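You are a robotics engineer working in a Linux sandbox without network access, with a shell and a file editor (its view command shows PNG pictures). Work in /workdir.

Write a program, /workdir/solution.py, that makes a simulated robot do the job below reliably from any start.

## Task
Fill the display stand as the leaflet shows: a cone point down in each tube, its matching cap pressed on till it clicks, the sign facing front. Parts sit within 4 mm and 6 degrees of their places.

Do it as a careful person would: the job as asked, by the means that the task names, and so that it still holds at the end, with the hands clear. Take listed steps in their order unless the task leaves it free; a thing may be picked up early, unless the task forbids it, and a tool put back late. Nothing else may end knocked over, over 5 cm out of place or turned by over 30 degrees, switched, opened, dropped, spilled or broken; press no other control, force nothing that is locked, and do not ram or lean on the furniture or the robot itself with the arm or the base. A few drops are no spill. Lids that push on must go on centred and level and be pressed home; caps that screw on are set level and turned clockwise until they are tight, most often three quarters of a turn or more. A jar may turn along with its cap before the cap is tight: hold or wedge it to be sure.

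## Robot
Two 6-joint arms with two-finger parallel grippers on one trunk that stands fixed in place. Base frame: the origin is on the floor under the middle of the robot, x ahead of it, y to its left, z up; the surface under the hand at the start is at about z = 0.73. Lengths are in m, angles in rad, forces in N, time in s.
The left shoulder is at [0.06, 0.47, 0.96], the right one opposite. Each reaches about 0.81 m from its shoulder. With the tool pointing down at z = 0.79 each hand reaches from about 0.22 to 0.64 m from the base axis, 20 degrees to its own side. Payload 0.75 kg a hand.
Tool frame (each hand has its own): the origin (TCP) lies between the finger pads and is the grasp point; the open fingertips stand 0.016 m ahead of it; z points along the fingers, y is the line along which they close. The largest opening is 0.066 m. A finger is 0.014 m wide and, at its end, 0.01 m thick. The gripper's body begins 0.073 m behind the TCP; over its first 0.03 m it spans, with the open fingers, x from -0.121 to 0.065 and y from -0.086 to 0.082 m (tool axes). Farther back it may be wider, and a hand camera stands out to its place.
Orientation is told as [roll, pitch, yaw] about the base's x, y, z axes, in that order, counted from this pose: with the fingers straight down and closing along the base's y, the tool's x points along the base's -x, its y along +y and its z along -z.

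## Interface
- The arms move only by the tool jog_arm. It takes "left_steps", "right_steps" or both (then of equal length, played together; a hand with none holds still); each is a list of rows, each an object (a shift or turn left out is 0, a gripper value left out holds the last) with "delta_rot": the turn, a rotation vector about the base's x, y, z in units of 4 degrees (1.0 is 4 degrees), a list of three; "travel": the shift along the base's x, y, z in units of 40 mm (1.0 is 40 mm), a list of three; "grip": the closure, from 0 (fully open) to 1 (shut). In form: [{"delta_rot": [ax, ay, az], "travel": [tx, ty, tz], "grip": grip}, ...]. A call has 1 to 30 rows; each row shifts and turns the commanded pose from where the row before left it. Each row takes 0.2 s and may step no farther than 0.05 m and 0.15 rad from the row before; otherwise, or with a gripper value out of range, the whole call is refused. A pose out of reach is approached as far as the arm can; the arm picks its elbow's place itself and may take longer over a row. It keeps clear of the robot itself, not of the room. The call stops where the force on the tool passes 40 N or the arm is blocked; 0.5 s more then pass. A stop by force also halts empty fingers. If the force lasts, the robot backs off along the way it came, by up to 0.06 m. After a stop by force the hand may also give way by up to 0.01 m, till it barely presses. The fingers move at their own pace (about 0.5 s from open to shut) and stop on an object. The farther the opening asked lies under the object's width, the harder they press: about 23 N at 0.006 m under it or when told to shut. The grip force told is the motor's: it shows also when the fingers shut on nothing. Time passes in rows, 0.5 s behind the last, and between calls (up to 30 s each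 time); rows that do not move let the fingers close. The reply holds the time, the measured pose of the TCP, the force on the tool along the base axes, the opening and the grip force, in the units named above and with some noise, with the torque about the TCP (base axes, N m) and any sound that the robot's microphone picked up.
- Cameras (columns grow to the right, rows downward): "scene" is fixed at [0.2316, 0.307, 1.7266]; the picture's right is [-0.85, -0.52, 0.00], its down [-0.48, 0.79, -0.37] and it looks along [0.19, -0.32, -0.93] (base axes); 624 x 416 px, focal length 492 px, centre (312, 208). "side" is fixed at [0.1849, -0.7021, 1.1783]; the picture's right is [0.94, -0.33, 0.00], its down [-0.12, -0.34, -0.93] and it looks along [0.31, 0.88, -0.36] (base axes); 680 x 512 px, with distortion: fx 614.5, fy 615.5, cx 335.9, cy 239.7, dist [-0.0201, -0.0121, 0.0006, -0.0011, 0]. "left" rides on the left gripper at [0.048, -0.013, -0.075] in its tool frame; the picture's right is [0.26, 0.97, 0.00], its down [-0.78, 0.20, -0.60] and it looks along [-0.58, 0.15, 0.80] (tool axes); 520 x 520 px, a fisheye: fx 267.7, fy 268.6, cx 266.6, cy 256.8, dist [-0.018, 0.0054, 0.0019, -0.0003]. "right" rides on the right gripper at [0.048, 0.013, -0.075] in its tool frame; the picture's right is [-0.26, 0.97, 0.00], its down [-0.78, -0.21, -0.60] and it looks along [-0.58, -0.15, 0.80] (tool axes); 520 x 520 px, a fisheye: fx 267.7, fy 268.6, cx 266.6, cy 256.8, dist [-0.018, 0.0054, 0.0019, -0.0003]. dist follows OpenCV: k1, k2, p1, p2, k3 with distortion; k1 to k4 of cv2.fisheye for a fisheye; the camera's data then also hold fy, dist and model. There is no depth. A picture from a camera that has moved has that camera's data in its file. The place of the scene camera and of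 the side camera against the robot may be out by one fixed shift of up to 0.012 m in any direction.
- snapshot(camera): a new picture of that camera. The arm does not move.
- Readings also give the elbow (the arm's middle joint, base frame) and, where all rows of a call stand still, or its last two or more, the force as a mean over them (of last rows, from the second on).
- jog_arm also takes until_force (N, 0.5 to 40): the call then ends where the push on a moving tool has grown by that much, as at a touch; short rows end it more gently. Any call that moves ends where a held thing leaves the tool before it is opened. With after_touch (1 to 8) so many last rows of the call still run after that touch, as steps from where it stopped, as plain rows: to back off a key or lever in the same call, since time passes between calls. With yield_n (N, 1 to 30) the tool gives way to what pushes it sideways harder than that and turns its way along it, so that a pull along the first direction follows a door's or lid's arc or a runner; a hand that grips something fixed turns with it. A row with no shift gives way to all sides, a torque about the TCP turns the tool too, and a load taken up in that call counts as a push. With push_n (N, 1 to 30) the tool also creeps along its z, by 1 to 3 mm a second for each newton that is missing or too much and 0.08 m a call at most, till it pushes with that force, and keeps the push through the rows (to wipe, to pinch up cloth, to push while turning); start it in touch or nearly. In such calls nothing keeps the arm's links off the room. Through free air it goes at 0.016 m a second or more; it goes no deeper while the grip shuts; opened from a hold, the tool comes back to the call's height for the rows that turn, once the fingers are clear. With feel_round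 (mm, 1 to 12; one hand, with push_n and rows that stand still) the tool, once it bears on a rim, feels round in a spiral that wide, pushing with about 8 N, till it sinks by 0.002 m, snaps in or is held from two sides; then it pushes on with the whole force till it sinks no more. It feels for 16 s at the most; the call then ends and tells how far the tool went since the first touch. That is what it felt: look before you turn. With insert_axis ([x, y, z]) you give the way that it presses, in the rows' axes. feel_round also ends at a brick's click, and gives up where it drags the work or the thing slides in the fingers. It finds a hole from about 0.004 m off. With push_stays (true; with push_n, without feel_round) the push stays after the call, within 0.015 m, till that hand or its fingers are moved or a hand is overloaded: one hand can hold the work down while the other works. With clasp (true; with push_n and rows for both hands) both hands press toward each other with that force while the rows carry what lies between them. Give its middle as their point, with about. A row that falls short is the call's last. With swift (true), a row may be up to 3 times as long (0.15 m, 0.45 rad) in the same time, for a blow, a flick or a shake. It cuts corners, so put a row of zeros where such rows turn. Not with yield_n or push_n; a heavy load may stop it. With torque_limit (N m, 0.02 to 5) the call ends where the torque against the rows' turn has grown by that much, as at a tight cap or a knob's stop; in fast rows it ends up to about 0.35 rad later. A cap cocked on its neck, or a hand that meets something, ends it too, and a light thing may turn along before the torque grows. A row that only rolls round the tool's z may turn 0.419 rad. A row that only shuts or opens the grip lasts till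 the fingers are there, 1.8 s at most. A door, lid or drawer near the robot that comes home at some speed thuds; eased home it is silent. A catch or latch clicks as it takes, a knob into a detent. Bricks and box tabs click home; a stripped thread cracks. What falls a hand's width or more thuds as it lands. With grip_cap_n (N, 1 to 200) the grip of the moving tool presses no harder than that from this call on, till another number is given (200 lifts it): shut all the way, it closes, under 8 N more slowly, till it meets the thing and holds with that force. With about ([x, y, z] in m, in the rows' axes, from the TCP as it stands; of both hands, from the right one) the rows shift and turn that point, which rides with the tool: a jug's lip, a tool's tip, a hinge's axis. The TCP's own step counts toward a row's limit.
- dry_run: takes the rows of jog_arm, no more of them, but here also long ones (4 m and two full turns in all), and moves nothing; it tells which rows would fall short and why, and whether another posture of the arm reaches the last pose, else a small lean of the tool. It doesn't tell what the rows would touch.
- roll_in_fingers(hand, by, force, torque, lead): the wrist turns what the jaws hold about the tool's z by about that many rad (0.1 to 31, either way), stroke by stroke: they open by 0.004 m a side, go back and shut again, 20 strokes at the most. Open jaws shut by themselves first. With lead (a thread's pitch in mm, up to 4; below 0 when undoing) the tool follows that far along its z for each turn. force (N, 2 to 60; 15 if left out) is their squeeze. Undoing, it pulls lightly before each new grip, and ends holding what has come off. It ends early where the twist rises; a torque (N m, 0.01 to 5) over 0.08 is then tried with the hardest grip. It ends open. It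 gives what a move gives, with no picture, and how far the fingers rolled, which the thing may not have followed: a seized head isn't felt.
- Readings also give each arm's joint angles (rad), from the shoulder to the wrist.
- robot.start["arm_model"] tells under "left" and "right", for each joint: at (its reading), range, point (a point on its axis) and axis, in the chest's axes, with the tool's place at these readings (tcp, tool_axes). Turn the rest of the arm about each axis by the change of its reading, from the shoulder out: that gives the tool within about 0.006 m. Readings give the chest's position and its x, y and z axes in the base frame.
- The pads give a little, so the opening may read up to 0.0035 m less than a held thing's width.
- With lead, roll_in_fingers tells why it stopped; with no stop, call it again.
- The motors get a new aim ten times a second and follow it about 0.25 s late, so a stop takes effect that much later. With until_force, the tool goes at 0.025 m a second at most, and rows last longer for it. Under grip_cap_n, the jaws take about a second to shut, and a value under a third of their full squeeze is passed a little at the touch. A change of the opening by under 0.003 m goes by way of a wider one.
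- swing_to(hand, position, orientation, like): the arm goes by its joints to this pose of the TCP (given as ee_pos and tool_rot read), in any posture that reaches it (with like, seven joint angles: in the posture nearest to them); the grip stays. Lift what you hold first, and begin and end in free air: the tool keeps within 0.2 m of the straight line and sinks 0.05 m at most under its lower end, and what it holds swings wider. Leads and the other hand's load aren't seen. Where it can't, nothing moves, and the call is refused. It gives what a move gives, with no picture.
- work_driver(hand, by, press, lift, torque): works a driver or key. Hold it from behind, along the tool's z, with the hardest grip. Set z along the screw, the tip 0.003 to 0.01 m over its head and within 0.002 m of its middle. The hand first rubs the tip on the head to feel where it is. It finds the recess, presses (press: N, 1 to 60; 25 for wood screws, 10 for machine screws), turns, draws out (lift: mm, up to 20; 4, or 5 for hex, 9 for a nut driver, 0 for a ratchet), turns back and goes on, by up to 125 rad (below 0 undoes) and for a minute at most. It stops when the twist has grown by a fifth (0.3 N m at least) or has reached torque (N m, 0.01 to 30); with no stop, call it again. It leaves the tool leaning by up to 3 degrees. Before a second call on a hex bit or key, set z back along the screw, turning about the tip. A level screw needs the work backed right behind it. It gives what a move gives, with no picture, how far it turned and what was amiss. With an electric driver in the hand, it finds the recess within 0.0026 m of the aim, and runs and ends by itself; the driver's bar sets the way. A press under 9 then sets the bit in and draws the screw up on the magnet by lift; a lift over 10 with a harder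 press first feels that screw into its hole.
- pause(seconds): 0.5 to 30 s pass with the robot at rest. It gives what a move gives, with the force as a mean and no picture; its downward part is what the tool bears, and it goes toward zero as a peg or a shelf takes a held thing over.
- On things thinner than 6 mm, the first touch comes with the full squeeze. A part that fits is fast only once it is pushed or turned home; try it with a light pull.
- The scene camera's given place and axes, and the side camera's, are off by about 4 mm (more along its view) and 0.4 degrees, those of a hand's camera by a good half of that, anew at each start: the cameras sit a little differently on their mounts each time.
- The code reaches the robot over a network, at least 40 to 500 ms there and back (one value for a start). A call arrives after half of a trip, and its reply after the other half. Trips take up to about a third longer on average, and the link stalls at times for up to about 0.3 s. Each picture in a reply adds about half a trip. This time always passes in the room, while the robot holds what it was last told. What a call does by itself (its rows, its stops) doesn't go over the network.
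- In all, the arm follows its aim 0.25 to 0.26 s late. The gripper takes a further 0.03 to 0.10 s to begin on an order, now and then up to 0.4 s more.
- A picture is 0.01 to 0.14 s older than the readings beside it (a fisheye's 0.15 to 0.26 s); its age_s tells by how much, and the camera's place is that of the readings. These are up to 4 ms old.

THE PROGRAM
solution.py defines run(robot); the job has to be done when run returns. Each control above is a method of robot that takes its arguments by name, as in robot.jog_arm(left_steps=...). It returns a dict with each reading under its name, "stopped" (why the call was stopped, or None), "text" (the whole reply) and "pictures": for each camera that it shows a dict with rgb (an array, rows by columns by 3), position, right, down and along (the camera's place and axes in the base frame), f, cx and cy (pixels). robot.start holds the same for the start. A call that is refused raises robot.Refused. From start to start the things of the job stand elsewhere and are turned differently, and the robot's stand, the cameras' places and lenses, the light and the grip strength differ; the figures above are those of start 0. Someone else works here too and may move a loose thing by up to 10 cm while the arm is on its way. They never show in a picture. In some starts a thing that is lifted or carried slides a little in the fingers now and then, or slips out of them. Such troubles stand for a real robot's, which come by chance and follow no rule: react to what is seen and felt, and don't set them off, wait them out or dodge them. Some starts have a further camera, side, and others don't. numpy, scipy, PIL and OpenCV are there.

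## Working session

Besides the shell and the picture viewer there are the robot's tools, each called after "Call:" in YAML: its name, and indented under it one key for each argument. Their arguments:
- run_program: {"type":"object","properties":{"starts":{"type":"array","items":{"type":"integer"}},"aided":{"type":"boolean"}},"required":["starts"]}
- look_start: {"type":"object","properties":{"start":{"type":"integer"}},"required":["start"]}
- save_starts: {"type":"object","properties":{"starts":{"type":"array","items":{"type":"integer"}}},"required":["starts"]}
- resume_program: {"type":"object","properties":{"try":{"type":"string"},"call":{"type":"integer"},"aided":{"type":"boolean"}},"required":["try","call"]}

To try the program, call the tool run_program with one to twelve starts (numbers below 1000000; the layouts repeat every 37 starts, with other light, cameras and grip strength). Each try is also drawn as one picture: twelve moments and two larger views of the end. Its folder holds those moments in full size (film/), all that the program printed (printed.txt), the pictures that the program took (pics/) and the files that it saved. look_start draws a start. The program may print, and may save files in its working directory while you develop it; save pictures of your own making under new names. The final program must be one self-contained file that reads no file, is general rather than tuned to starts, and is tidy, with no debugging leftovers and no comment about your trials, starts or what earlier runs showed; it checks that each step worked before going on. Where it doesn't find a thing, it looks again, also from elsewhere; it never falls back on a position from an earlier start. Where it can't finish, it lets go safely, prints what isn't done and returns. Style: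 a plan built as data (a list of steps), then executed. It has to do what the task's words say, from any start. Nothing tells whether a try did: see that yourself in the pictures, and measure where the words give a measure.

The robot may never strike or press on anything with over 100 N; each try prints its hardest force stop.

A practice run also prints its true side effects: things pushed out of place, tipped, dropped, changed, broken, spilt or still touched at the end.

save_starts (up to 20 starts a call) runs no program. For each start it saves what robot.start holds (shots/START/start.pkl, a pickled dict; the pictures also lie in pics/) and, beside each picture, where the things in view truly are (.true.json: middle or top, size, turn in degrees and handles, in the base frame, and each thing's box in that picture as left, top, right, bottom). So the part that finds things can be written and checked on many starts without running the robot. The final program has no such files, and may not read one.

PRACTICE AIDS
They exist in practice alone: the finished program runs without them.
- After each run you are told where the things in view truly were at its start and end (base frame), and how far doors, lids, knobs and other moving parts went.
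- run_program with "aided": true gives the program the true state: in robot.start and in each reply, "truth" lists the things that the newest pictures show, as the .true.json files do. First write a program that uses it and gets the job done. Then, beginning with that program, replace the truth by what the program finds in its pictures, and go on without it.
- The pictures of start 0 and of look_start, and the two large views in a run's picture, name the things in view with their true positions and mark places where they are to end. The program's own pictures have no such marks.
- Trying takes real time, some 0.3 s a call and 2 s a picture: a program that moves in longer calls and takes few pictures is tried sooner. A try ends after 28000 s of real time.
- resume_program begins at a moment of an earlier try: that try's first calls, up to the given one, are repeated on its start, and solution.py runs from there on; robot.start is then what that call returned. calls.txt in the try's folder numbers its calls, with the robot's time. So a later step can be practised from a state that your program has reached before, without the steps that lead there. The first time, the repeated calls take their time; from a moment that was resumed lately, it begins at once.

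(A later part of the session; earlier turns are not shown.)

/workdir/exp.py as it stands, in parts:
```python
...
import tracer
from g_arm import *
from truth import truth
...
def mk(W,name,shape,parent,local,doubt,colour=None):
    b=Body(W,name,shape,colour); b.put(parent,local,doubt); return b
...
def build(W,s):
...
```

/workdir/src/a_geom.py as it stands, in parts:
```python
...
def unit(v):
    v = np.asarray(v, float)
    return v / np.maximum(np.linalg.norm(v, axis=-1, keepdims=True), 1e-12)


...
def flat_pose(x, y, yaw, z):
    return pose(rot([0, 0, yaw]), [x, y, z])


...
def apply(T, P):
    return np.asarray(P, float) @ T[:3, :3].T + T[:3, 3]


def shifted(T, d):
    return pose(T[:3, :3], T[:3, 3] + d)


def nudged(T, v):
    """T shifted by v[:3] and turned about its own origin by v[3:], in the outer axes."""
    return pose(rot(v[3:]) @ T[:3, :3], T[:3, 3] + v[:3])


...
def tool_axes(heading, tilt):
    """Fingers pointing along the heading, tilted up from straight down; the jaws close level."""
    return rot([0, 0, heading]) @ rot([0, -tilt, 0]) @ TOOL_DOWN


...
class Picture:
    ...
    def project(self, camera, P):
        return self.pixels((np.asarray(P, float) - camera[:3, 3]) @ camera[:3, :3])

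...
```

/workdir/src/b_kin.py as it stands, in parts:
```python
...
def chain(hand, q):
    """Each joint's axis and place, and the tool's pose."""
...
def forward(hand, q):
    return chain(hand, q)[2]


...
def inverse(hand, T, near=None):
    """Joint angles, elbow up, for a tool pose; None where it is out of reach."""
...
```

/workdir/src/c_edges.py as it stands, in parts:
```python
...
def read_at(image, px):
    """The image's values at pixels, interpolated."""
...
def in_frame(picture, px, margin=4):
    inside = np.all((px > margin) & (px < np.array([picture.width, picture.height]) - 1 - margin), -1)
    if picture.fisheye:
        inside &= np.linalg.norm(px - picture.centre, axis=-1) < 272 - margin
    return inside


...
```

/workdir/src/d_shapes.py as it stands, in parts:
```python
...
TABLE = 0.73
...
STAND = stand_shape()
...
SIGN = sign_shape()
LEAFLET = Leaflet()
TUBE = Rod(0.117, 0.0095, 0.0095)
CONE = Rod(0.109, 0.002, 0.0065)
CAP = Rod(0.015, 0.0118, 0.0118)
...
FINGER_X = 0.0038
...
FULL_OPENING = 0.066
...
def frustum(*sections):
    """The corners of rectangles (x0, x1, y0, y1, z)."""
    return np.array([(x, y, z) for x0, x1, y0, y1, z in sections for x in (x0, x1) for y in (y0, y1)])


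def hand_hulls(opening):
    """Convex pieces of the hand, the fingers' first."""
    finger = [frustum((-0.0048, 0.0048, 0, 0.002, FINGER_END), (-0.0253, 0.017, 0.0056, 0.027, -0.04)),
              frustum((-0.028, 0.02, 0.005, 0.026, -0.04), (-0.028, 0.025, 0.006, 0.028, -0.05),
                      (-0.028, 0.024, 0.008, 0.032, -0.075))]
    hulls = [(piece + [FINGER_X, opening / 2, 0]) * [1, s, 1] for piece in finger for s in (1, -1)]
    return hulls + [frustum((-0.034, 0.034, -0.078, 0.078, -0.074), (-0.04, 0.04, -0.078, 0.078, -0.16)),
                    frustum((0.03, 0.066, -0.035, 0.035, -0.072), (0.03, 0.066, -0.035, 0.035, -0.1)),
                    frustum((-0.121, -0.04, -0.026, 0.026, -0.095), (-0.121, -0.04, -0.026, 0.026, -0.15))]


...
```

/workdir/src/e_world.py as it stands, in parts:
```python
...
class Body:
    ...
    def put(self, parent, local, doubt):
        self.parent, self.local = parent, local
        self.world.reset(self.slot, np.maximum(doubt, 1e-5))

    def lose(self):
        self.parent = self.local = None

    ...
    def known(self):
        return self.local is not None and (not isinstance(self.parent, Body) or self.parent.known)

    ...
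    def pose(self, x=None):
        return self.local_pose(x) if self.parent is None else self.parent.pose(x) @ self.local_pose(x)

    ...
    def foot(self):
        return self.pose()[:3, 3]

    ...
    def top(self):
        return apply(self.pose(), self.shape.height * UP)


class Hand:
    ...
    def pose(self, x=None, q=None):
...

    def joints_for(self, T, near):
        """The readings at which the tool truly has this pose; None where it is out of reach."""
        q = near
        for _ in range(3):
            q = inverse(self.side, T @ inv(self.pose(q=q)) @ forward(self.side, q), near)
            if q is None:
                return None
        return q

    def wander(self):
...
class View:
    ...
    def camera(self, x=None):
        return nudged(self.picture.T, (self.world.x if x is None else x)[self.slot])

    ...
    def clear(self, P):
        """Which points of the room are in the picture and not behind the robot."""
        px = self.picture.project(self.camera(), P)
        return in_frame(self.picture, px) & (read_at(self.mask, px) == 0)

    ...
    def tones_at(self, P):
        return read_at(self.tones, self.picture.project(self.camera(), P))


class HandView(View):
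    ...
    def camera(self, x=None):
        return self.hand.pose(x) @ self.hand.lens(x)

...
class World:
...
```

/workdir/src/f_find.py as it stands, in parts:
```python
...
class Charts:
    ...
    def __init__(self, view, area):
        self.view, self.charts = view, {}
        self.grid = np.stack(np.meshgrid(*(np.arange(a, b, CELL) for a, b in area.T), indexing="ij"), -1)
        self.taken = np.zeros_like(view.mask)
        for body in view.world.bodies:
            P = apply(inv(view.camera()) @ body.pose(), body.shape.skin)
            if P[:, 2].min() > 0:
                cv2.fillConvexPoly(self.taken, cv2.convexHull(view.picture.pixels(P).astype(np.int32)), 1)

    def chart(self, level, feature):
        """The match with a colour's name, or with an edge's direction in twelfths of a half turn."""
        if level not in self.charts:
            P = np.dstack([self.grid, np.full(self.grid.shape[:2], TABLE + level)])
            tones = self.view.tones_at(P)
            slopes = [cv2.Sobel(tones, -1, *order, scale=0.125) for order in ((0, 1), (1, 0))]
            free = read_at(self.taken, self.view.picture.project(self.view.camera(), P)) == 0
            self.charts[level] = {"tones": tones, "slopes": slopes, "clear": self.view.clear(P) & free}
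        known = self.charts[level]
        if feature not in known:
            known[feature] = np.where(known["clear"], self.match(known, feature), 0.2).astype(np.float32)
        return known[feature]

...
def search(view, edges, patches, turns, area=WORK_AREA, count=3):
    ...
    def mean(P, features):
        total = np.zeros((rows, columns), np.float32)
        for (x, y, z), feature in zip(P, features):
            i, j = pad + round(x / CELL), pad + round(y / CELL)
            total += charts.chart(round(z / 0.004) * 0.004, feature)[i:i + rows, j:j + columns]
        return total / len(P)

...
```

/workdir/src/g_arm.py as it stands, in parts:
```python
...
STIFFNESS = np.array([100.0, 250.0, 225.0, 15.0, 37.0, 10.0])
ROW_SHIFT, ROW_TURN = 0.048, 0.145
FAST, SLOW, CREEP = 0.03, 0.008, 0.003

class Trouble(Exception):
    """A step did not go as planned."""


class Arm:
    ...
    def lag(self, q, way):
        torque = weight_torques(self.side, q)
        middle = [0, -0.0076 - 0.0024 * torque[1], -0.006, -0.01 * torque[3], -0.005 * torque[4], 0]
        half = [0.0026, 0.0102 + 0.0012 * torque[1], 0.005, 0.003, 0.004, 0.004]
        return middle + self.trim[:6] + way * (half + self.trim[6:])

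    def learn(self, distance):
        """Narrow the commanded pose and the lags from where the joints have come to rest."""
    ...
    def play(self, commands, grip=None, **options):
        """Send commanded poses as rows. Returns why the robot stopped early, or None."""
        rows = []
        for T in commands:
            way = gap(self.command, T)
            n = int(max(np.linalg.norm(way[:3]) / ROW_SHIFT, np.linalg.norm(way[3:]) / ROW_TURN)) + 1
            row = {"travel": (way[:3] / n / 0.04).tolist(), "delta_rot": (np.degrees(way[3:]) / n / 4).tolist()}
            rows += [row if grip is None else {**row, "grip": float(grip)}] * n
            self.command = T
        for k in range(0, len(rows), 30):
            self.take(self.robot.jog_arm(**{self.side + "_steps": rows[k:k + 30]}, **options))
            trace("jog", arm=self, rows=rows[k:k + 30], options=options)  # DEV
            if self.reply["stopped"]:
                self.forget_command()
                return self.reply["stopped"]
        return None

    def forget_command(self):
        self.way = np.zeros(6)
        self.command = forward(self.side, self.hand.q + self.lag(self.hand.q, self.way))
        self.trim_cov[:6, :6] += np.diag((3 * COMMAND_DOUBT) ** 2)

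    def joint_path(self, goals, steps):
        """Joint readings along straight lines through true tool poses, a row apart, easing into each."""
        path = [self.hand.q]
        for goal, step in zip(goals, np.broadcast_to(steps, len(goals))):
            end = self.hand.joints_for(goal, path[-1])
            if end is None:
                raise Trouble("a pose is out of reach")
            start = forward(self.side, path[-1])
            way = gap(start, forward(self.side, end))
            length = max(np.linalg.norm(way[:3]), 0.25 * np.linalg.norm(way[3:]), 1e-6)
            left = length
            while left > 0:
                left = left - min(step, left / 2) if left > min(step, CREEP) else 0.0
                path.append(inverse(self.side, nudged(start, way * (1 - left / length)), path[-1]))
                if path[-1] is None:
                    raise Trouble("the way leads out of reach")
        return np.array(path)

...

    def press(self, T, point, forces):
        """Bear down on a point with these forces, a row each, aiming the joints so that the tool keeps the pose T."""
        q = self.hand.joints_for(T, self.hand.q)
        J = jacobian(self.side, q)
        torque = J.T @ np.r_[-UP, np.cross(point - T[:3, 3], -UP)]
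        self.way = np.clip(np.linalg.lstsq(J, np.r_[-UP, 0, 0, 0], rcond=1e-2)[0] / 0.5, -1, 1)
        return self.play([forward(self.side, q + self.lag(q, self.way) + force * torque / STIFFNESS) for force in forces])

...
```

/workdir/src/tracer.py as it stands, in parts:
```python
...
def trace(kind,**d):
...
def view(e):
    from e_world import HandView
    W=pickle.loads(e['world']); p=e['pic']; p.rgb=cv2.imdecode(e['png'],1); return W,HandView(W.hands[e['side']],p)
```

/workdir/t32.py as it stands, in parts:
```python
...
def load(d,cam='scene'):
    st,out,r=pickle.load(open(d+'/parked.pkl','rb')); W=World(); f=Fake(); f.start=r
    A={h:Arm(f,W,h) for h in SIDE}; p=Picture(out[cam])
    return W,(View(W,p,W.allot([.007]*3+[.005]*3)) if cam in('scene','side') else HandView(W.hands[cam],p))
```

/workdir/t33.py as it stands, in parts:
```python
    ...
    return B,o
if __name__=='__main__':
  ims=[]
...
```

View /workdir/v/m.png

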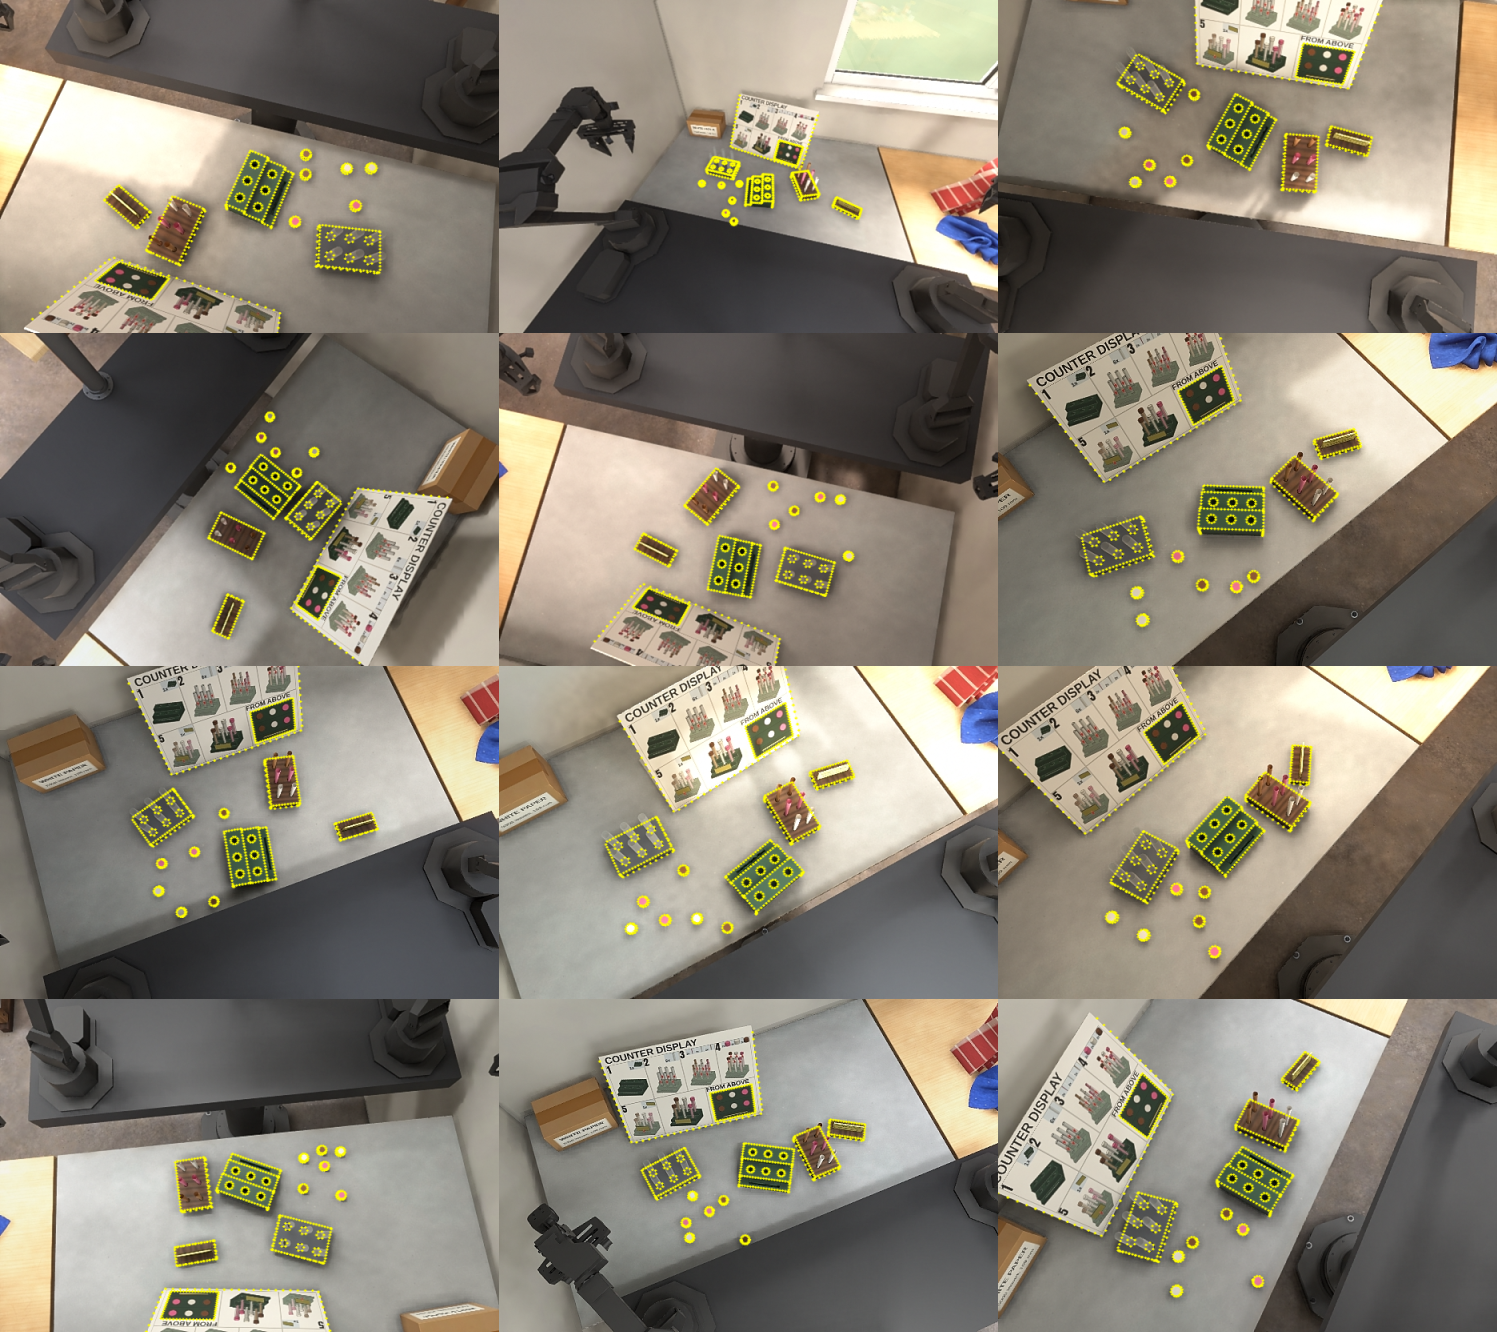

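```bash
cd /workdir; python - <<'E'
p='src/f_find.py'; s=open(p).read()
s=s.replace('''            tones = self.view.tones_at(P)
''','''            px = self.view.picture.project(self.view.camera(), P).astype(np.float32)
            tones = read_at(self.view.tones, px)
''')
s=s.replace('''            free = read_at(self.taken, self.view.picture.project(self.view.camera(), P)) == 0
            self.charts[level] = {"tones": tones, "slopes": slopes, "clear": self.view.clear(P) & free}''','''            clear = in_frame(self.view.picture, px) & (read_at(self.taken, px) == 0)
            self.charts[level] = {"tones": tones, "slopes": slopes, "clear": clear}''')
s=s.replace("self.taken = np.zeros_like(view.mask)","self.taken = view.mask.copy()")
s=s.replace("round(z / 0.004) * 0.004","round(z / 0.004) * 0.004")
open(p,'w').write(s)

p='src/g_arm.py'; s=open(p).read()
a=s.index('    def joint_path'); b=s.index('    def press')
s=s[:a]+'''    def straight_path(self, goals, steps):
        """Joint readings, a row apart, along straight lines through true tool poses."""
        path = [self.hand.q]
        for goal, step in zip(goals, np.broadcast_to(steps, len(goals))):
            end = self.hand.joints_for(goal, path[-1])
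            if end is None:
                raise Trouble("a pose is out of reach")
            start = forward(self.side, path[-1])
            way = gap(start, forward(self.side, end))
            for share in eased(extent(way), step):
                path.append(inverse(self.side, nudged(start, way * share), path[-1]))
                if path[-1] is None:
                    raise Trouble("the way leads out of reach")
        return np.array(path)

    def arched_path(self, goal, arch):
        """Joint readings, a row apart, that go evenly to a true tool pose while the shoulder rises and falls."""
        start, end = self.hand.q, self.hand.joints_for(goal, USUAL_POSTURE)
        if end is None:
            raise Trouble("a pose is out of reach")
        t = np.linspace(0, np.pi, 30)
        path = start + np.outer(1 - np.cos(t), end - start) / 2
        path[:, 1] -= arch * np.sin(t)
        path[:, 4] = np.minimum(path[:, 4] + arch * np.sin(t) * np.cos(path[:, 3]).clip(0), JOINT_HIGH[4] - 0.05)
        poses = [forward(self.side, q) for q in path]
        along = np.cumsum([0] + [extent(gap(A, B)) for A, B in zip(poses, poses[1:])])
        marks = along[-1] * np.r_[0, eased(along[-1], FAST)]
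        return np.column_stack([np.interp(marks, along, angles) for angles in path.T])

    def follow(self, path, opening=None, touching=False):
        """Take the joints along a path. With touching, the tool may be held short of its end."""
        commands = []
        for before, q in zip(path, path[1:]):
            way = np.clip(0.9 * self.way + (q - before) / 0.001, -1, 1)
            if np.abs(way - self.way).max() > 1.2:
                commands.append(forward(self.side, before + self.lag(before, way)))
            commands.append(forward(self.side, q + self.lag(q, way)))
            self.way = way
        self.play(commands, None if opening is None else 1 - opening / FULL_OPENING)
        miss = gap(forward(self.side, path[-1]), forward(self.side, self.hand.q))
        trace("move", arm=self, miss=miss, touching=touching)  # DEV
        if touching:
            return
        if extent(miss) > 0.02:
            self.forget_command()
            raise Trouble("the arm fell short")
        self.learn(np.linalg.norm(np.diff(path, axis=0), axis=1).sum() / 2)

    def move(self, *goals, step=FAST, **how):
        """Go straight through true tool poses; step is the length of a row, one for all or one for each."""
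        self.follow(self.straight_path(goals, step), **how)

    def settle(self, goal, tolerance):
        """Come to rest this near to a true tool pose, as far as friction allows."""
        for _ in range(3):
            if extent(gap(goal, self.hand.pose())) < tolerance:
                return
            self.move(goal, step=CREEP)

'''+s[b:]
s=s.replace('''class Trouble(Exception):''','''def extent(way):
    """The length of a shift and turn, the turn counted at the end of a lever."""
    return max(np.linalg.norm(way[:3]), 0.2 * np.linalg.norm(way[3:]), 1e-6)


def eased(length, step):
    """The shares of a way after each row, slowing toward its end."""
    shares, left = [], length
    while left > 0:
        left = left - min(step, left / 2) if left > min(step, CREEP) else 0.0
        shares.append(1 - left / length)
    return np.array(shares)


class Trouble(Exception):''')
s=s.replace('''ROW_SHIFT,''','''USUAL_POSTURE = np.array([0.0, 0.0, 0.0, 0.0, 3.0, 0.0])
ROW_SHIFT,''',1)
s=s.replace('''        """Send commanded poses as rows. Returns why the robot stopped early, or None."""''','''        """Send commanded poses as rows."""''')
s=s.replace('''                return self.reply["stopped"]
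        return None
''','''                raise Trouble("the arm was stopped: " + self.reply["stopped"])
''')
s=s.replace("        return self.play([forward(self.side, q + self.lag(q, self.way) + force","        self.play([forward(self.side, q + self.lag(q, self.way) + force")
s=s.replace('''start, end = self.hand.q, self.hand.joints_for(goal, USUAL_POSTURE)''','''start, end = self.hand.q, self.hand.joints_for(goal)''').replace('USUAL_POSTURE = np.array([0.0, 0.0, 0.0, 0.0, 3.0, 0.0])\n','')
open(p,'w').write(s)
p='src/e_world.py'; s=open(p).read()
s=s.replace('''    def joints_for(self, T, near):
        """The readings at which the tool truly has this pose; None where it is out of reach."""
        q = near
        for _ in range(3):
            q = inverse(self.side, T @ inv(self.pose(q=q)) @ forward(self.side, q), near)
            if q is None:
                return None
        return q
''','''    def joints_for(self, T, near=None):
        """The readings at which the tool truly has this pose; None where it is out of reach."""
        q = inverse(self.side, T, near)
        for _ in range(3):
            if q is not None:
                q = inverse(self.side, T @ inv(self.pose(q=q)) @ forward(self.side, q), near)
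        return q
''')
open(p,'w').write(s)
E
cat > src/h_plan.py <<'E'
from g_arm import *  # DEV

# ---------------------------------------------------------------- planning

PINCH = np.array([FINGER_X, 0.0, 0.008])
PLATFORM_EDGE, PLATFORM_TOP = 0.18, 0.857
SAFE_LOW = np.array([-2.0, -1.6, -0.87, -2.6, 0.28, -2.85])
SAFE_HIGH = np.array([2.0, 1.1, 1.4, 2.6, 2.1, 2.85])
ALL_WAYS = unit([way for way in itertools.product((-1, 0, 1), repeat=3) if any(way)])
SPINS = np.radians(np.arange(-180, 180, 12))
TILTS = np.radians(np.arange(-60, 85, 5))


@dataclass(frozen=True)
class Grip:
    """How a kind of part is held: the pinch's depth under its top, its width, the jaws' opening and their force."""
    depth: float
    width: float
    opening: float
    force: float


GRIPS = {TUBE: Grip(0.014, 0.019, 0.033, 20), CONE: Grip(0.010, 0.0125, 0.028, 6),
         CAP: Grip(0.002, 0.0236, 0.038, 200), SIGN: Grip(0.008, 0.003, 0.016, 200)}


def grasp(shape, spin, tilt, aside=0.0):
    """A tool pose, in a part's axes, that pinches it."""
    R = tool_axes(spin, tilt)
    return pose(R, np.array([aside, 0, shape.height - GRIPS[shape].depth]) - R @ PINCH)


def spun(T, spin):
    return T @ flat_pose(0, 0, spin, 0)


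class Hull:
    """A convex piece, grown by a padding."""

    def __init__(self, corners, padding=0.0):
        hull = ConvexHull(corners)
        self.corners, self.padding = corners[hull.vertices], padding
        self.normals = np.r_[np.unique(hull.equations[:, :3].round(2), axis=0), ALL_WAYS]
        self.reach = (self.corners @ self.normals.T).max(0) + padding
        self.wire = np.concatenate([np.linspace(corners[a], corners[b], 6) for a, b, _ in hull.simplices])

    def distance(self, P):
        near = P[np.all((P > self.corners.min(0) - 0.04) & (P < self.corners.max(0) + 0.04), 1)]
        return (near @ self.normals.T - self.reach).max(1).min(initial=0.04)


@lru_cache
def hand_solid(opening):
    """The hand's hulls; those away from the fingertips are less well known."""
    return [Hull(corners, padding) for corners, padding in zip(hand_hulls(opening), [0, 0, 0.002, 0.002] + [0.005] * 4)]


def loaded(shape, local):
    """The hulls of a hand with a part in it."""
    return hand_solid(GRIPS[shape].width) + [Hull(apply(local, shape.skin))]


def lowest(T, hulls):
    return min(apply(T, hull.corners)[:, 2].min() - hull.padding for hull in hulls)


class Room:
    """The things that an arm has to keep clear of."""

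    def __init__(self, world, but=()):
        bodies = [b for b in world.bodies if not isinstance(b.parent, Hand)]
        self.points = np.concatenate([np.zeros((0, 3))] + [apply(b.pose(), b.shape.skin) for b in bodies if b not in but])
        self.ceiling = max([TABLE + 0.125] + [b.top[2] for b in bodies if b.shape is not LEAFLET]) + 0.014

    def raised(self, T, hulls):
        """A tool pose lifted till the hulls can pass over everything."""
        return shifted(T, max(self.ceiling - lowest(T, hulls), 0) * UP)

    def clearance(self, side, q, T, hulls):
        _, places, read = chain(side, q)
        P = apply(inv(T), self.points)
        P = P[np.linalg.norm(P - [0, 0, -0.07], axis=1) < 0.24]
        wire = apply(read, np.concatenate([hull.wire for hull in hulls]))
        forearm = np.linspace(places[2], places[4], 8)
        return min(min(hull.distance(P) for hull in hulls), lowest(T, hulls) - TABLE + 0.004,
                   np.maximum(wire[:, 0] - PLATFORM_EDGE, wire[:, 2] - PLATFORM_TOP).min(),
                   np.linalg.norm(self.points[::7, None] - forearm, axis=-1).min(initial=1.0) - 0.045)

    def squeeze_cost(self, hand, T, hulls, least=0.0025):
        room = self.clearance(hand.side, rough_joints(hand, T), T, hulls)
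        return np.inf if room < least else 3 * max(1 - (room - least) / 0.008, 0) ** 2

    def cheapest(self, hand, poses, hulls, load, limit=np.inf):
        """The cost and index of the best of some tool poses, from which the hand must also be able to rise with a load."""
        costs = [posture_cost(hand, T) for T in poses]
        best = limit, None
        for k in np.argsort(costs):
            if costs[k] >= best[0]:
                break
            cost = max(costs[k], posture_cost(hand, self.raised(poses[k], load)))
            if cost < best[0]:
                cost += self.squeeze_cost(hand, poses[k], hulls)
            if cost < best[0]:
                best = cost, k
        return best if best[1] is not None else (np.inf, None)


def rough_joints(hand, T):
    if np.linalg.norm(T[:3, 3] - HAND_LENGTH * T[:3, 2] - SHOULDER[hand.side]) > 0.6:
        return None
    q = inverse(hand.side, T)
    return None if q is None else q - hand.world.x[hand.offsets]


def posture_cost(hand, T):
    """Low where the wrist is untwisted and well bent and the elbow is not stretched."""
    q = rough_joints(hand, T)
    if q is None or np.any(q < SAFE_LOW) or np.any(q > SAFE_HIGH):
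        return np.inf
    return 0.2 * q[3] ** 2 + 0.1 * q[5] ** 2 + 6 * max(0.65 - q[4], 0) ** 2 + 5 * max(-0.55 - q[2], 0) ** 2


def tilt_cost(tilt):
    """The camera sees a held part's foot best when the fingers tilt a little away from it."""
    return 1.5 * (tilt - 0.25) ** 2 + (1.0 if tilt < -0.01 else 0.0)


def is_upright(body):
    return body.pose()[2, 2] > 0.9


def plan_rod_grasp(hands, part, targets, but=()):
    """The hand and the grasp by which a round part is best taken to one of some (cost, pose) targets."""
    room, shape, start = Room(part.world, (part, *but)), part.shape, part.pose()
    hulls, spins = hand_solid(GRIPS[shape].opening), SPINS if is_upright(part) else (0, np.pi)
    best = np.inf, None, None
    for tilt, hand in itertools.product(sorted(TILTS, key=tilt_cost), hands):
        cost, held = tilt_cost(tilt), inv(grasp(shape, 0, tilt))
        if cost >= best[0]:
            break
        grasps = [grasp(shape, spin, tilt) for spin in spins]
        taking, k = room.cheapest(hand, [start @ G for G in grasps], hulls, loaded(shape, held), best[0] - cost)
        if k is not None:
            cost += taking + plan_placing(room, hand, shape, held, targets, best[0] - cost - taking)[0]
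            if cost < best[0]:
                best = cost, hand, grasps[k]
    return best


def plan_placing(room, hand, shape, held, targets, limit=np.inf):
    """The cost of the best target for a held part, with that target's index and the part's spin in it."""
    spins = [0.0] if shape is SIGN else SPINS
    best = np.inf, None, None
    for index, (extra, target) in enumerate(targets):
        poses = [spun(target, spin) @ inv(held) for spin in spins]
        cost, k = room.cheapest(hand, poses, hand_solid(GRIPS[shape].opening), loaded(shape, held), min(limit, best[0]) - extra)
        if k is not None:
            best = cost + extra, index, spins[k]
    return best


def plan_view(room, hand, point, far, turn=0.0, tilt=0.0):
    """A tool pose above everything, about this far from a point, from which the camera has it in view; or None."""
    toward, hulls = point - SHOULDER[hand.side], hand_solid(FULL_OPENING)
    best = np.inf, None
    for more, off in itertools.product(np.radians(np.arange(0, 70, 7)), (0, -0.35, 0.35, -0.7, 0.7)):
        R = tool_axes(np.arctan2(toward[1], toward[0]) + turn + off, tilt + more)
        T = room.raised(pose(R, point - R @ [0, 0, far]), hulls)
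        cost = more + 2 * abs(off) + posture_cost(hand, T)
        if cost < best[0]:
            cost += room.squeeze_cost(hand, T, hulls, least=0.015)
        if cost < best[0]:
            best = cost, T
    return best[1]


def plan_route(room, arm, goal, hulls):
    """A joint path to a true tool pose that keeps the hulls over everything, or as high as they are at its ends."""
    hand = arm.hand
    floor = min(room.ceiling, lowest(hand.pose(), hulls), lowest(goal, hulls)) - 0.004
    for arch in (0.0, 0.04, 0.08, 0.14, 0.22, 0.32, 0.45):
        path = arm.arched_path(goal, arch)
        poses = [hand.pose(q=q) for q in path]
        if all(lowest(T, hulls) > floor and room.clearance(hand.side, q, T, hulls) > 0.004 for q, T in zip(path, poses)):
            return path
    raise Trouble("there is no clear way")
E
python - <<'E'
p='/workdir/src/d_shapes.py'; s=open(p).read()
s=s.replace('''(-0.121, -0.04, -0.026, 0.026, -0.15))]''','''(-0.121, -0.04, -0.026, 0.026, -0.15)),
                    frustum((-0.03, 0.03, -0.03, 0.03, -0.16), (-0.03, 0.03, -0.03, 0.03, -0.225))]''')
open(p,'w').write(s)
p='/workdir/exp.py'; s=open(p).read()
s=s.replace('from g_arm import','from h_plan import'); open(p,'w').write(s)
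E
cat > t34.py <<'E'
from exp import *
import builtins; builtins.trace=lambda *a,**k:None
def sim(s):
    W=World(); B=build(W,s); S=B['stand']; H=list(W.hands.values()); o='%2d'%s; t0=time.time()
    def order(side): return sorted(range(6),key=lambda k:(k>=3,-np.linalg.norm(apply(S.pose(),STAND.seats[k])-SHOULDER[side])))
    def do(part,targets,but=()):
        c,h,G=plan_rod_grasp(H,part,targets,but)
        if h is None: return ' X'
        return ' %s%d/%.1f'%(h.side[0],round(np.degrees(np.arccos(-G[2,2]))),c)
    T={}
    for k,tube in zip(order('left'),sorted(B['tubes'],key=lambda b:np.linalg.norm(b.foot-SHOULDER['left']))):
        o+=do(tube,[(0,S.pose()@pose(None,STAND.seats[k]))]); tube.put(S,pose(None,STAND.seats[k]),np.zeros(6)); T[k]=tube
    o+=' |'; cones={0:B['cones'][0:2],1:B['cones'][2:4],2:B['cones'][4:6]}
    left={c:sorted(v,key=lambda b:np.linalg.norm(b.foot-SHOULDER['right'])) for c,v in zip(sorted(range(3),key=lambda c:-cones[c][0].foot[0]),[cones[c] for c in (0,1,2)])}
    far=sorted(range(3),key=lambda c:-cones[c][0].foot[0]); bycol={0:cones[far[0]],2:cones[far[1]],1:cones[far[2]]}
    for k in order('right'):
        cone=min(bycol[k%3],key=lambda b:np.linalg.norm(b.foot-SHOULDER['right'])); bycol[k%3].remove(cone)
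        o+=do(cone,[(20*u,T[k].pose()@pose(None,[0,0,.036+u])) for u in (0,.012,.024,.036)]); cone.lose()
    o+=' |'
    for n,k in enumerate(order('left')):
        cap=B['caps'][n%len(B['caps'])]
        o+=do(cap,[(0,T[k].pose()@pose(None,[0,0,.108]))],(T[k],)); mk(W,'cap',CAP,T[k],pose(None,[0,0,.108]),np.zeros(6))
    return o+' %.0fs'%(time.time()-t0)
if __name__=='__main__':
    from multiprocessing import Pool
    for o in Pool(2).imap(sim,eval(sys.argv[1])): print(o.replace('/0.','/.'))
E
OMP_NUM_THREADS=1 python t34.py "range(37)"
```

```text
 0 l20/.1 l10/.1 l15/.0 l25/.2 l25/.2 l20/.0 | r45/1.2 r35/.8 r30/.4 r35/.6 r25/.4 r20/.1 | l10/.3 l5/.2 l15/.3 l20/.7 l15/.3 l5/.3 6s
 1 l15/.0 l15/.0 l15/.0 l20/.2 l20/.1 l15/.0 | r30/.4 r25/.2 r25/.1 r30/.2 r15/.1 r25/.1 | l5/.4 l0/.3 l0/.2 l15/.9 l10/.4 l0/.4 5s
 2 l45/1.3 l35/.7 l30/.3 l60/3.1 l45/1.3 l40/.7 | r50/1.4 r40/.8 r30/.4 r55/2.0 r45/1.4 r40/.8 | r25/.5 l35/1.2 l25/.7 l50/2.0 l45/1.4 l35/1.2 10s
 3 l10/.0 l15/.0 l10/.0 l10/.0 l15/.0 l15/.0 | l30/.6 l25/.4 l30/.4 l25/.2 l20/.1 l25/.1 | l15/.9 l0/.4 l5/.7 l0/.3 l15/.8 l0/.3 7s
 4 l35/.5 l25/.1 l15/.0 l35/.6 l30/.2 l25/.2 | r20/.2 r15/.1 r15/.0 r30/.4 r25/.3 r20/.1 | l30/.9 l15/.7 l15/.3 l30/1.2 l20/.6 l10/.4 6s
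 5 l10/.1 l10/.0 l15/.0 l15/.1 l15/.1 l15/.0 | r45/1.4 r40/.9 r30/.5 r35/.7 r30/.4 r25/.1 | l15/.8 l5/.2 l15/.8 l20/.7 l15/.8 l20/.7 7s
 6 l15/.0 l15/.0 l15/.0 l15/.0 l20/.0 l25/.2 | r60/2.4 l30/.6 r35/.8 l35/1.1 l25/.1 l30/.2 | l15/.7 l0/.2 l0/.2 l5/.5 l15/.7 l0/.2 6s
 7 l10/.0 l15/.0 l15/.0 l15/.0 l15/.0 l15/.0 | r40/1.0 r30/.6 r20/.3 l40/1.0 l30/.3 l35/.5 | l25/1.1 l0/.4 l25/1.3 l0/.5 l25/1.1 l0/.4 7s
 8 l35/.7 l25/.3 l20/.0 l30/.3 l25/.2 l15/.0 | r15/.2 r15/.1 r15/.0 r25/.5 r25/.4 r20/.2 | r25/.6 l20/1.2 l10/.4 l25/1.0 l15/.5 l5/.4 8s
 9 l15/.0 l15/.0 l10/.0 l20/.0 l20/.0 l15/.0 | r30/.5 r15/.2 r15/.0 r30/.4 r15/.1 r10/.0 | l5/.3 l0/.2 l0/.2 l10/.7 l5/.4 l5/.3 5s
10 l15/.0 l20/.0 l20/.0 l25/.1 l25/.2 l30/.6 | r30/.6 r25/.4 r25/.2 l30/.4 l30/.3 r30/.6 | r50/4.7 l0/.2 r20/1.1 l0/.2 r50/4.6 l0/.2 15s
11 l20/.1 l10/.0 l15/.0 l25/.2 l20/.1 l15/.0 | r20/.1 r15/.0 r10/.0 r25/.2 r15/.1 r10/.0 | l20/.9 l0/.3 l20/.9 l20/.8 l20/.9 l0/.3 6s
12 l25/.1 l25/.1 l25/.1 l30/.2 l30/.4 l35/.5 | r65/2.8 r50/1.7 r40/1.0 X l35/.4 l40/.6 | l15/.6 l5/.3 l0/.2 l25/1.0 l15/.6 l5/.4 6s
13 l45/1.3 l35/.8 l30/.3 l55/1.9 l45/1.3 l40/.8 | r60/3.0 l40/.9 r40/1.1 r50/1.4 r40/1.0 l40/.6 | l40/1.5 l35/1.4 l25/.8 l50/2.0 r30/1.2 l35/1.4 11s
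14 l40/.8 l35/.7 l35/1.4 l30/.3 l35/.4 l30/1.0 | r65/3.3 r50/1.5 r35/.7 r60/3.0 r45/1.4 r35/.6 | l35/1.2 l35/1.2 l30/2.0 l20/.7 l20/.7 l20/1.3 10s
15 l30/.3 l20/.1 l15/.0 l35/.4 l25/.2 l25/.1 | r45/1.4 r40/.8 r35/.5 r35/.3 r30/.3 r25/.2 | l20/.8 l10/.5 l5/.2 l25/1.1 l20/.7 l5/.4 5s
16 l10/.1 l10/.1 l15/.0 l10/.1 l10/.1 l15/.0 | r15/.1 r15/.1 r15/.1 r25/.3 r25/.4 r25/.3 | l20/1.1 l0/.2 l10/1.1 l0/.2 l10/.7 l0/.2 5s
17 l15/.0 l10/.0 l15/.0 l15/.1 l20/.1 l20/.2 | r40/1.0 r35/.6 r25/.2 r50/1.5 l35/.8 r35/.5 | l25/1.0 l0/.2 l0/.9 l0/.2 l0/.5 l0/.2 6s
18 l15/.0 l15/.0 l15/.0 l15/.0 l15/.0 l15/.0 | r15/.0 r10/.0 r10/.0 r25/.2 r20/.1 r20/.1 | l25/1.2 l20/1.2 l25/1.2 l20/1.1 l25/1.1 l20/1.1 4s
19 l25/.3 l25/.2 l20/.1 l25/.1 l25/.2 l25/.1 | r45/1.3 r35/.8 r30/.2 r55/1.9 r45/1.1 r35/.4 | l20/.9 l15/.7 l10/.7 l10/.4 l5/.3 l5/.2 7s
20 l15/.1 l15/.2 l15/.1 l15/.1 l15/.2 l15/.1 | r55/2.0 r45/1.1 r35/.4 r60/2.5 l40/1.0 r35/.4 | l5/.4 l5/.8 l5/.4 l0/.3 l0/.2 l0/.4 6s
21 l35/.8 l30/.3 l25/.1 l30/.3 l25/.1 l25/.1 | r50/2.4 r40/1.4 r35/.8 r45/1.2 l35/.3 r25/.3 | l35/2.2 l25/1.0 l15/.8 l25/.8 l15/.7 l10/.3 9s
22 l20/.1 l15/.0 l15/.0 l20/.0 l15/.0 l20/.0 | r15/.0 r10/.0 r15/.0 r10/.0 r10/.0 r10/.0 | l15/.7 l5/.4 l0/.2 l10/.7 l5/.2 l0/.2 3s
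23 l50/1.6 l40/.8 l35/.3 l65/4.6 l55/1.9 l50/1.4 | r45/1.2 r40/.9 r30/.5 r55/1.9 r50/1.5 r40/1.0 | l45/1.7 l40/1.2 l30/.8 X l50/1.7 l40/1.2 6s
24 l25/.1 l25/.1 l25/.1 l35/.3 l35/.3 l35/.6 | r25/.4 r15/.1 r15/.0 r25/.4 r15/.1 r10/.0 | l15/.8 l10/.4 l5/.4 r35/1.0 l20/1.0 l15/.7 6s
25 l15/.0 l15/.0 l15/.0 l15/.0 l20/.0 l25/.1 | r45/1.1 r35/.7 r25/.2 r50/1.4 r40/1.0 r30/.4 | l0/.2 l0/.2 l0/.2 l10/.2 l0/.3 l0/.2 5s
26 l20/.2 l20/.1 l15/.1 l30/.6 l30/.4 l30/.3 | r40/.9 r25/.5 r20/.1 r40/.9 r30/.6 r20/.1 | r20/.5 l15/.9 l15/.7 l30/1.3 r25/.6 l20/1.1 7s
27 l15/.0 l15/.0 l10/.2 l15/.0 l15/.0 l20/.2 | r55/2.3 l35/1.1 r35/.5 l40/1.1 l30/.3 r30/.3 | l0/.2 l0/.2 l0/.3 l0/.2 l0/.2 l0/.3 7s
28 l20/.0 l25/.1 l30/.3 l30/.1 l35/.4 l40/.7 | r40/1.0 r30/.5 r20/.1 r45/1.0 r30/.6 r25/.1 | l10/.6 l5/.7 l5/.3 l25/1.1 l20/.9 l20/1.0 5s
29 l35/.7 l25/.3 l20/.0 l40/1.0 l35/.7 l30/.3 | r50/2.9 r35/.6 r25/.3 r50/3.0 r40/1.0 r35/.4 | r30/.6 l20/.8 l10/.5 l40/1.4 r35/.9 l25/.9 9s
30 l30/.4 l25/.2 l25/.1 l40/.8 l35/.7 l35/.4 | r35/.6 r25/.2 r15/.0 r35/.5 r25/.2 r15/.1 | l25/.7 l20/.8 l15/.4 l40/1.4 l30/1.1 l30/1.1 8s
31 l30/.3 l25/.1 l20/.1 l20/.0 l20/.1 l25/.1 | r40/1.3 r30/.7 r20/.2 r40/.9 r30/.5 r20/.1 | l25/1.0 l15/.9 l10/.5 l10/.6 l5/.3 l0/.3 8s
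32 l20/.4 l15/.0 l15/.0 l15/.0 l15/.0 l15/.0 | r45/1.6 l30/.7 r30/.5 l30/.7 l25/.2 r20/.1 | l15/.8 l5/.6 l0/.2 l10/.6 l0/.2 l0/.2 7s
33 l15/.0 l15/.0 l15/.0 l20/.1 l15/.0 l15/.0 | r30/.5 r20/.2 r15/.1 r35/.7 r30/.5 r25/.2 | l5/.6 l0/.7 l0/.2 l15/1.0 l0/.3 l0/.7 6s
34 l10/.0 l10/.0 l10/.0 l15/.0 l15/.1 l10/.0 | r40/1.1 l30/.6 r20/.1 r40/1.1 l25/.1 r20/.1 | l25/1.2 l0/.2 l25/1.2 l5/.4 l25/1.2 l0/.2 8s
35 l30/.2 l25/.1 l25/.1 l30/.1 l30/.3 l35/.7 | r40/.8 r30/.5 r25/.2 r45/1.3 r40/.9 r35/.5 | l20/.9 l15/.4 l10/.2 l15/.4 l10/.2 l5/.2 6s
36 l20/.1 l20/.1 l20/.1 l15/.0 l15/.0 l20/.1 | l35/.8 l35/.7 r35/.7 l30/.2 l30/.2 l30/.3 | l15/.6 l15/1.0 l10/.5 l0/.6 l0/.2 l0/.5 7s
```

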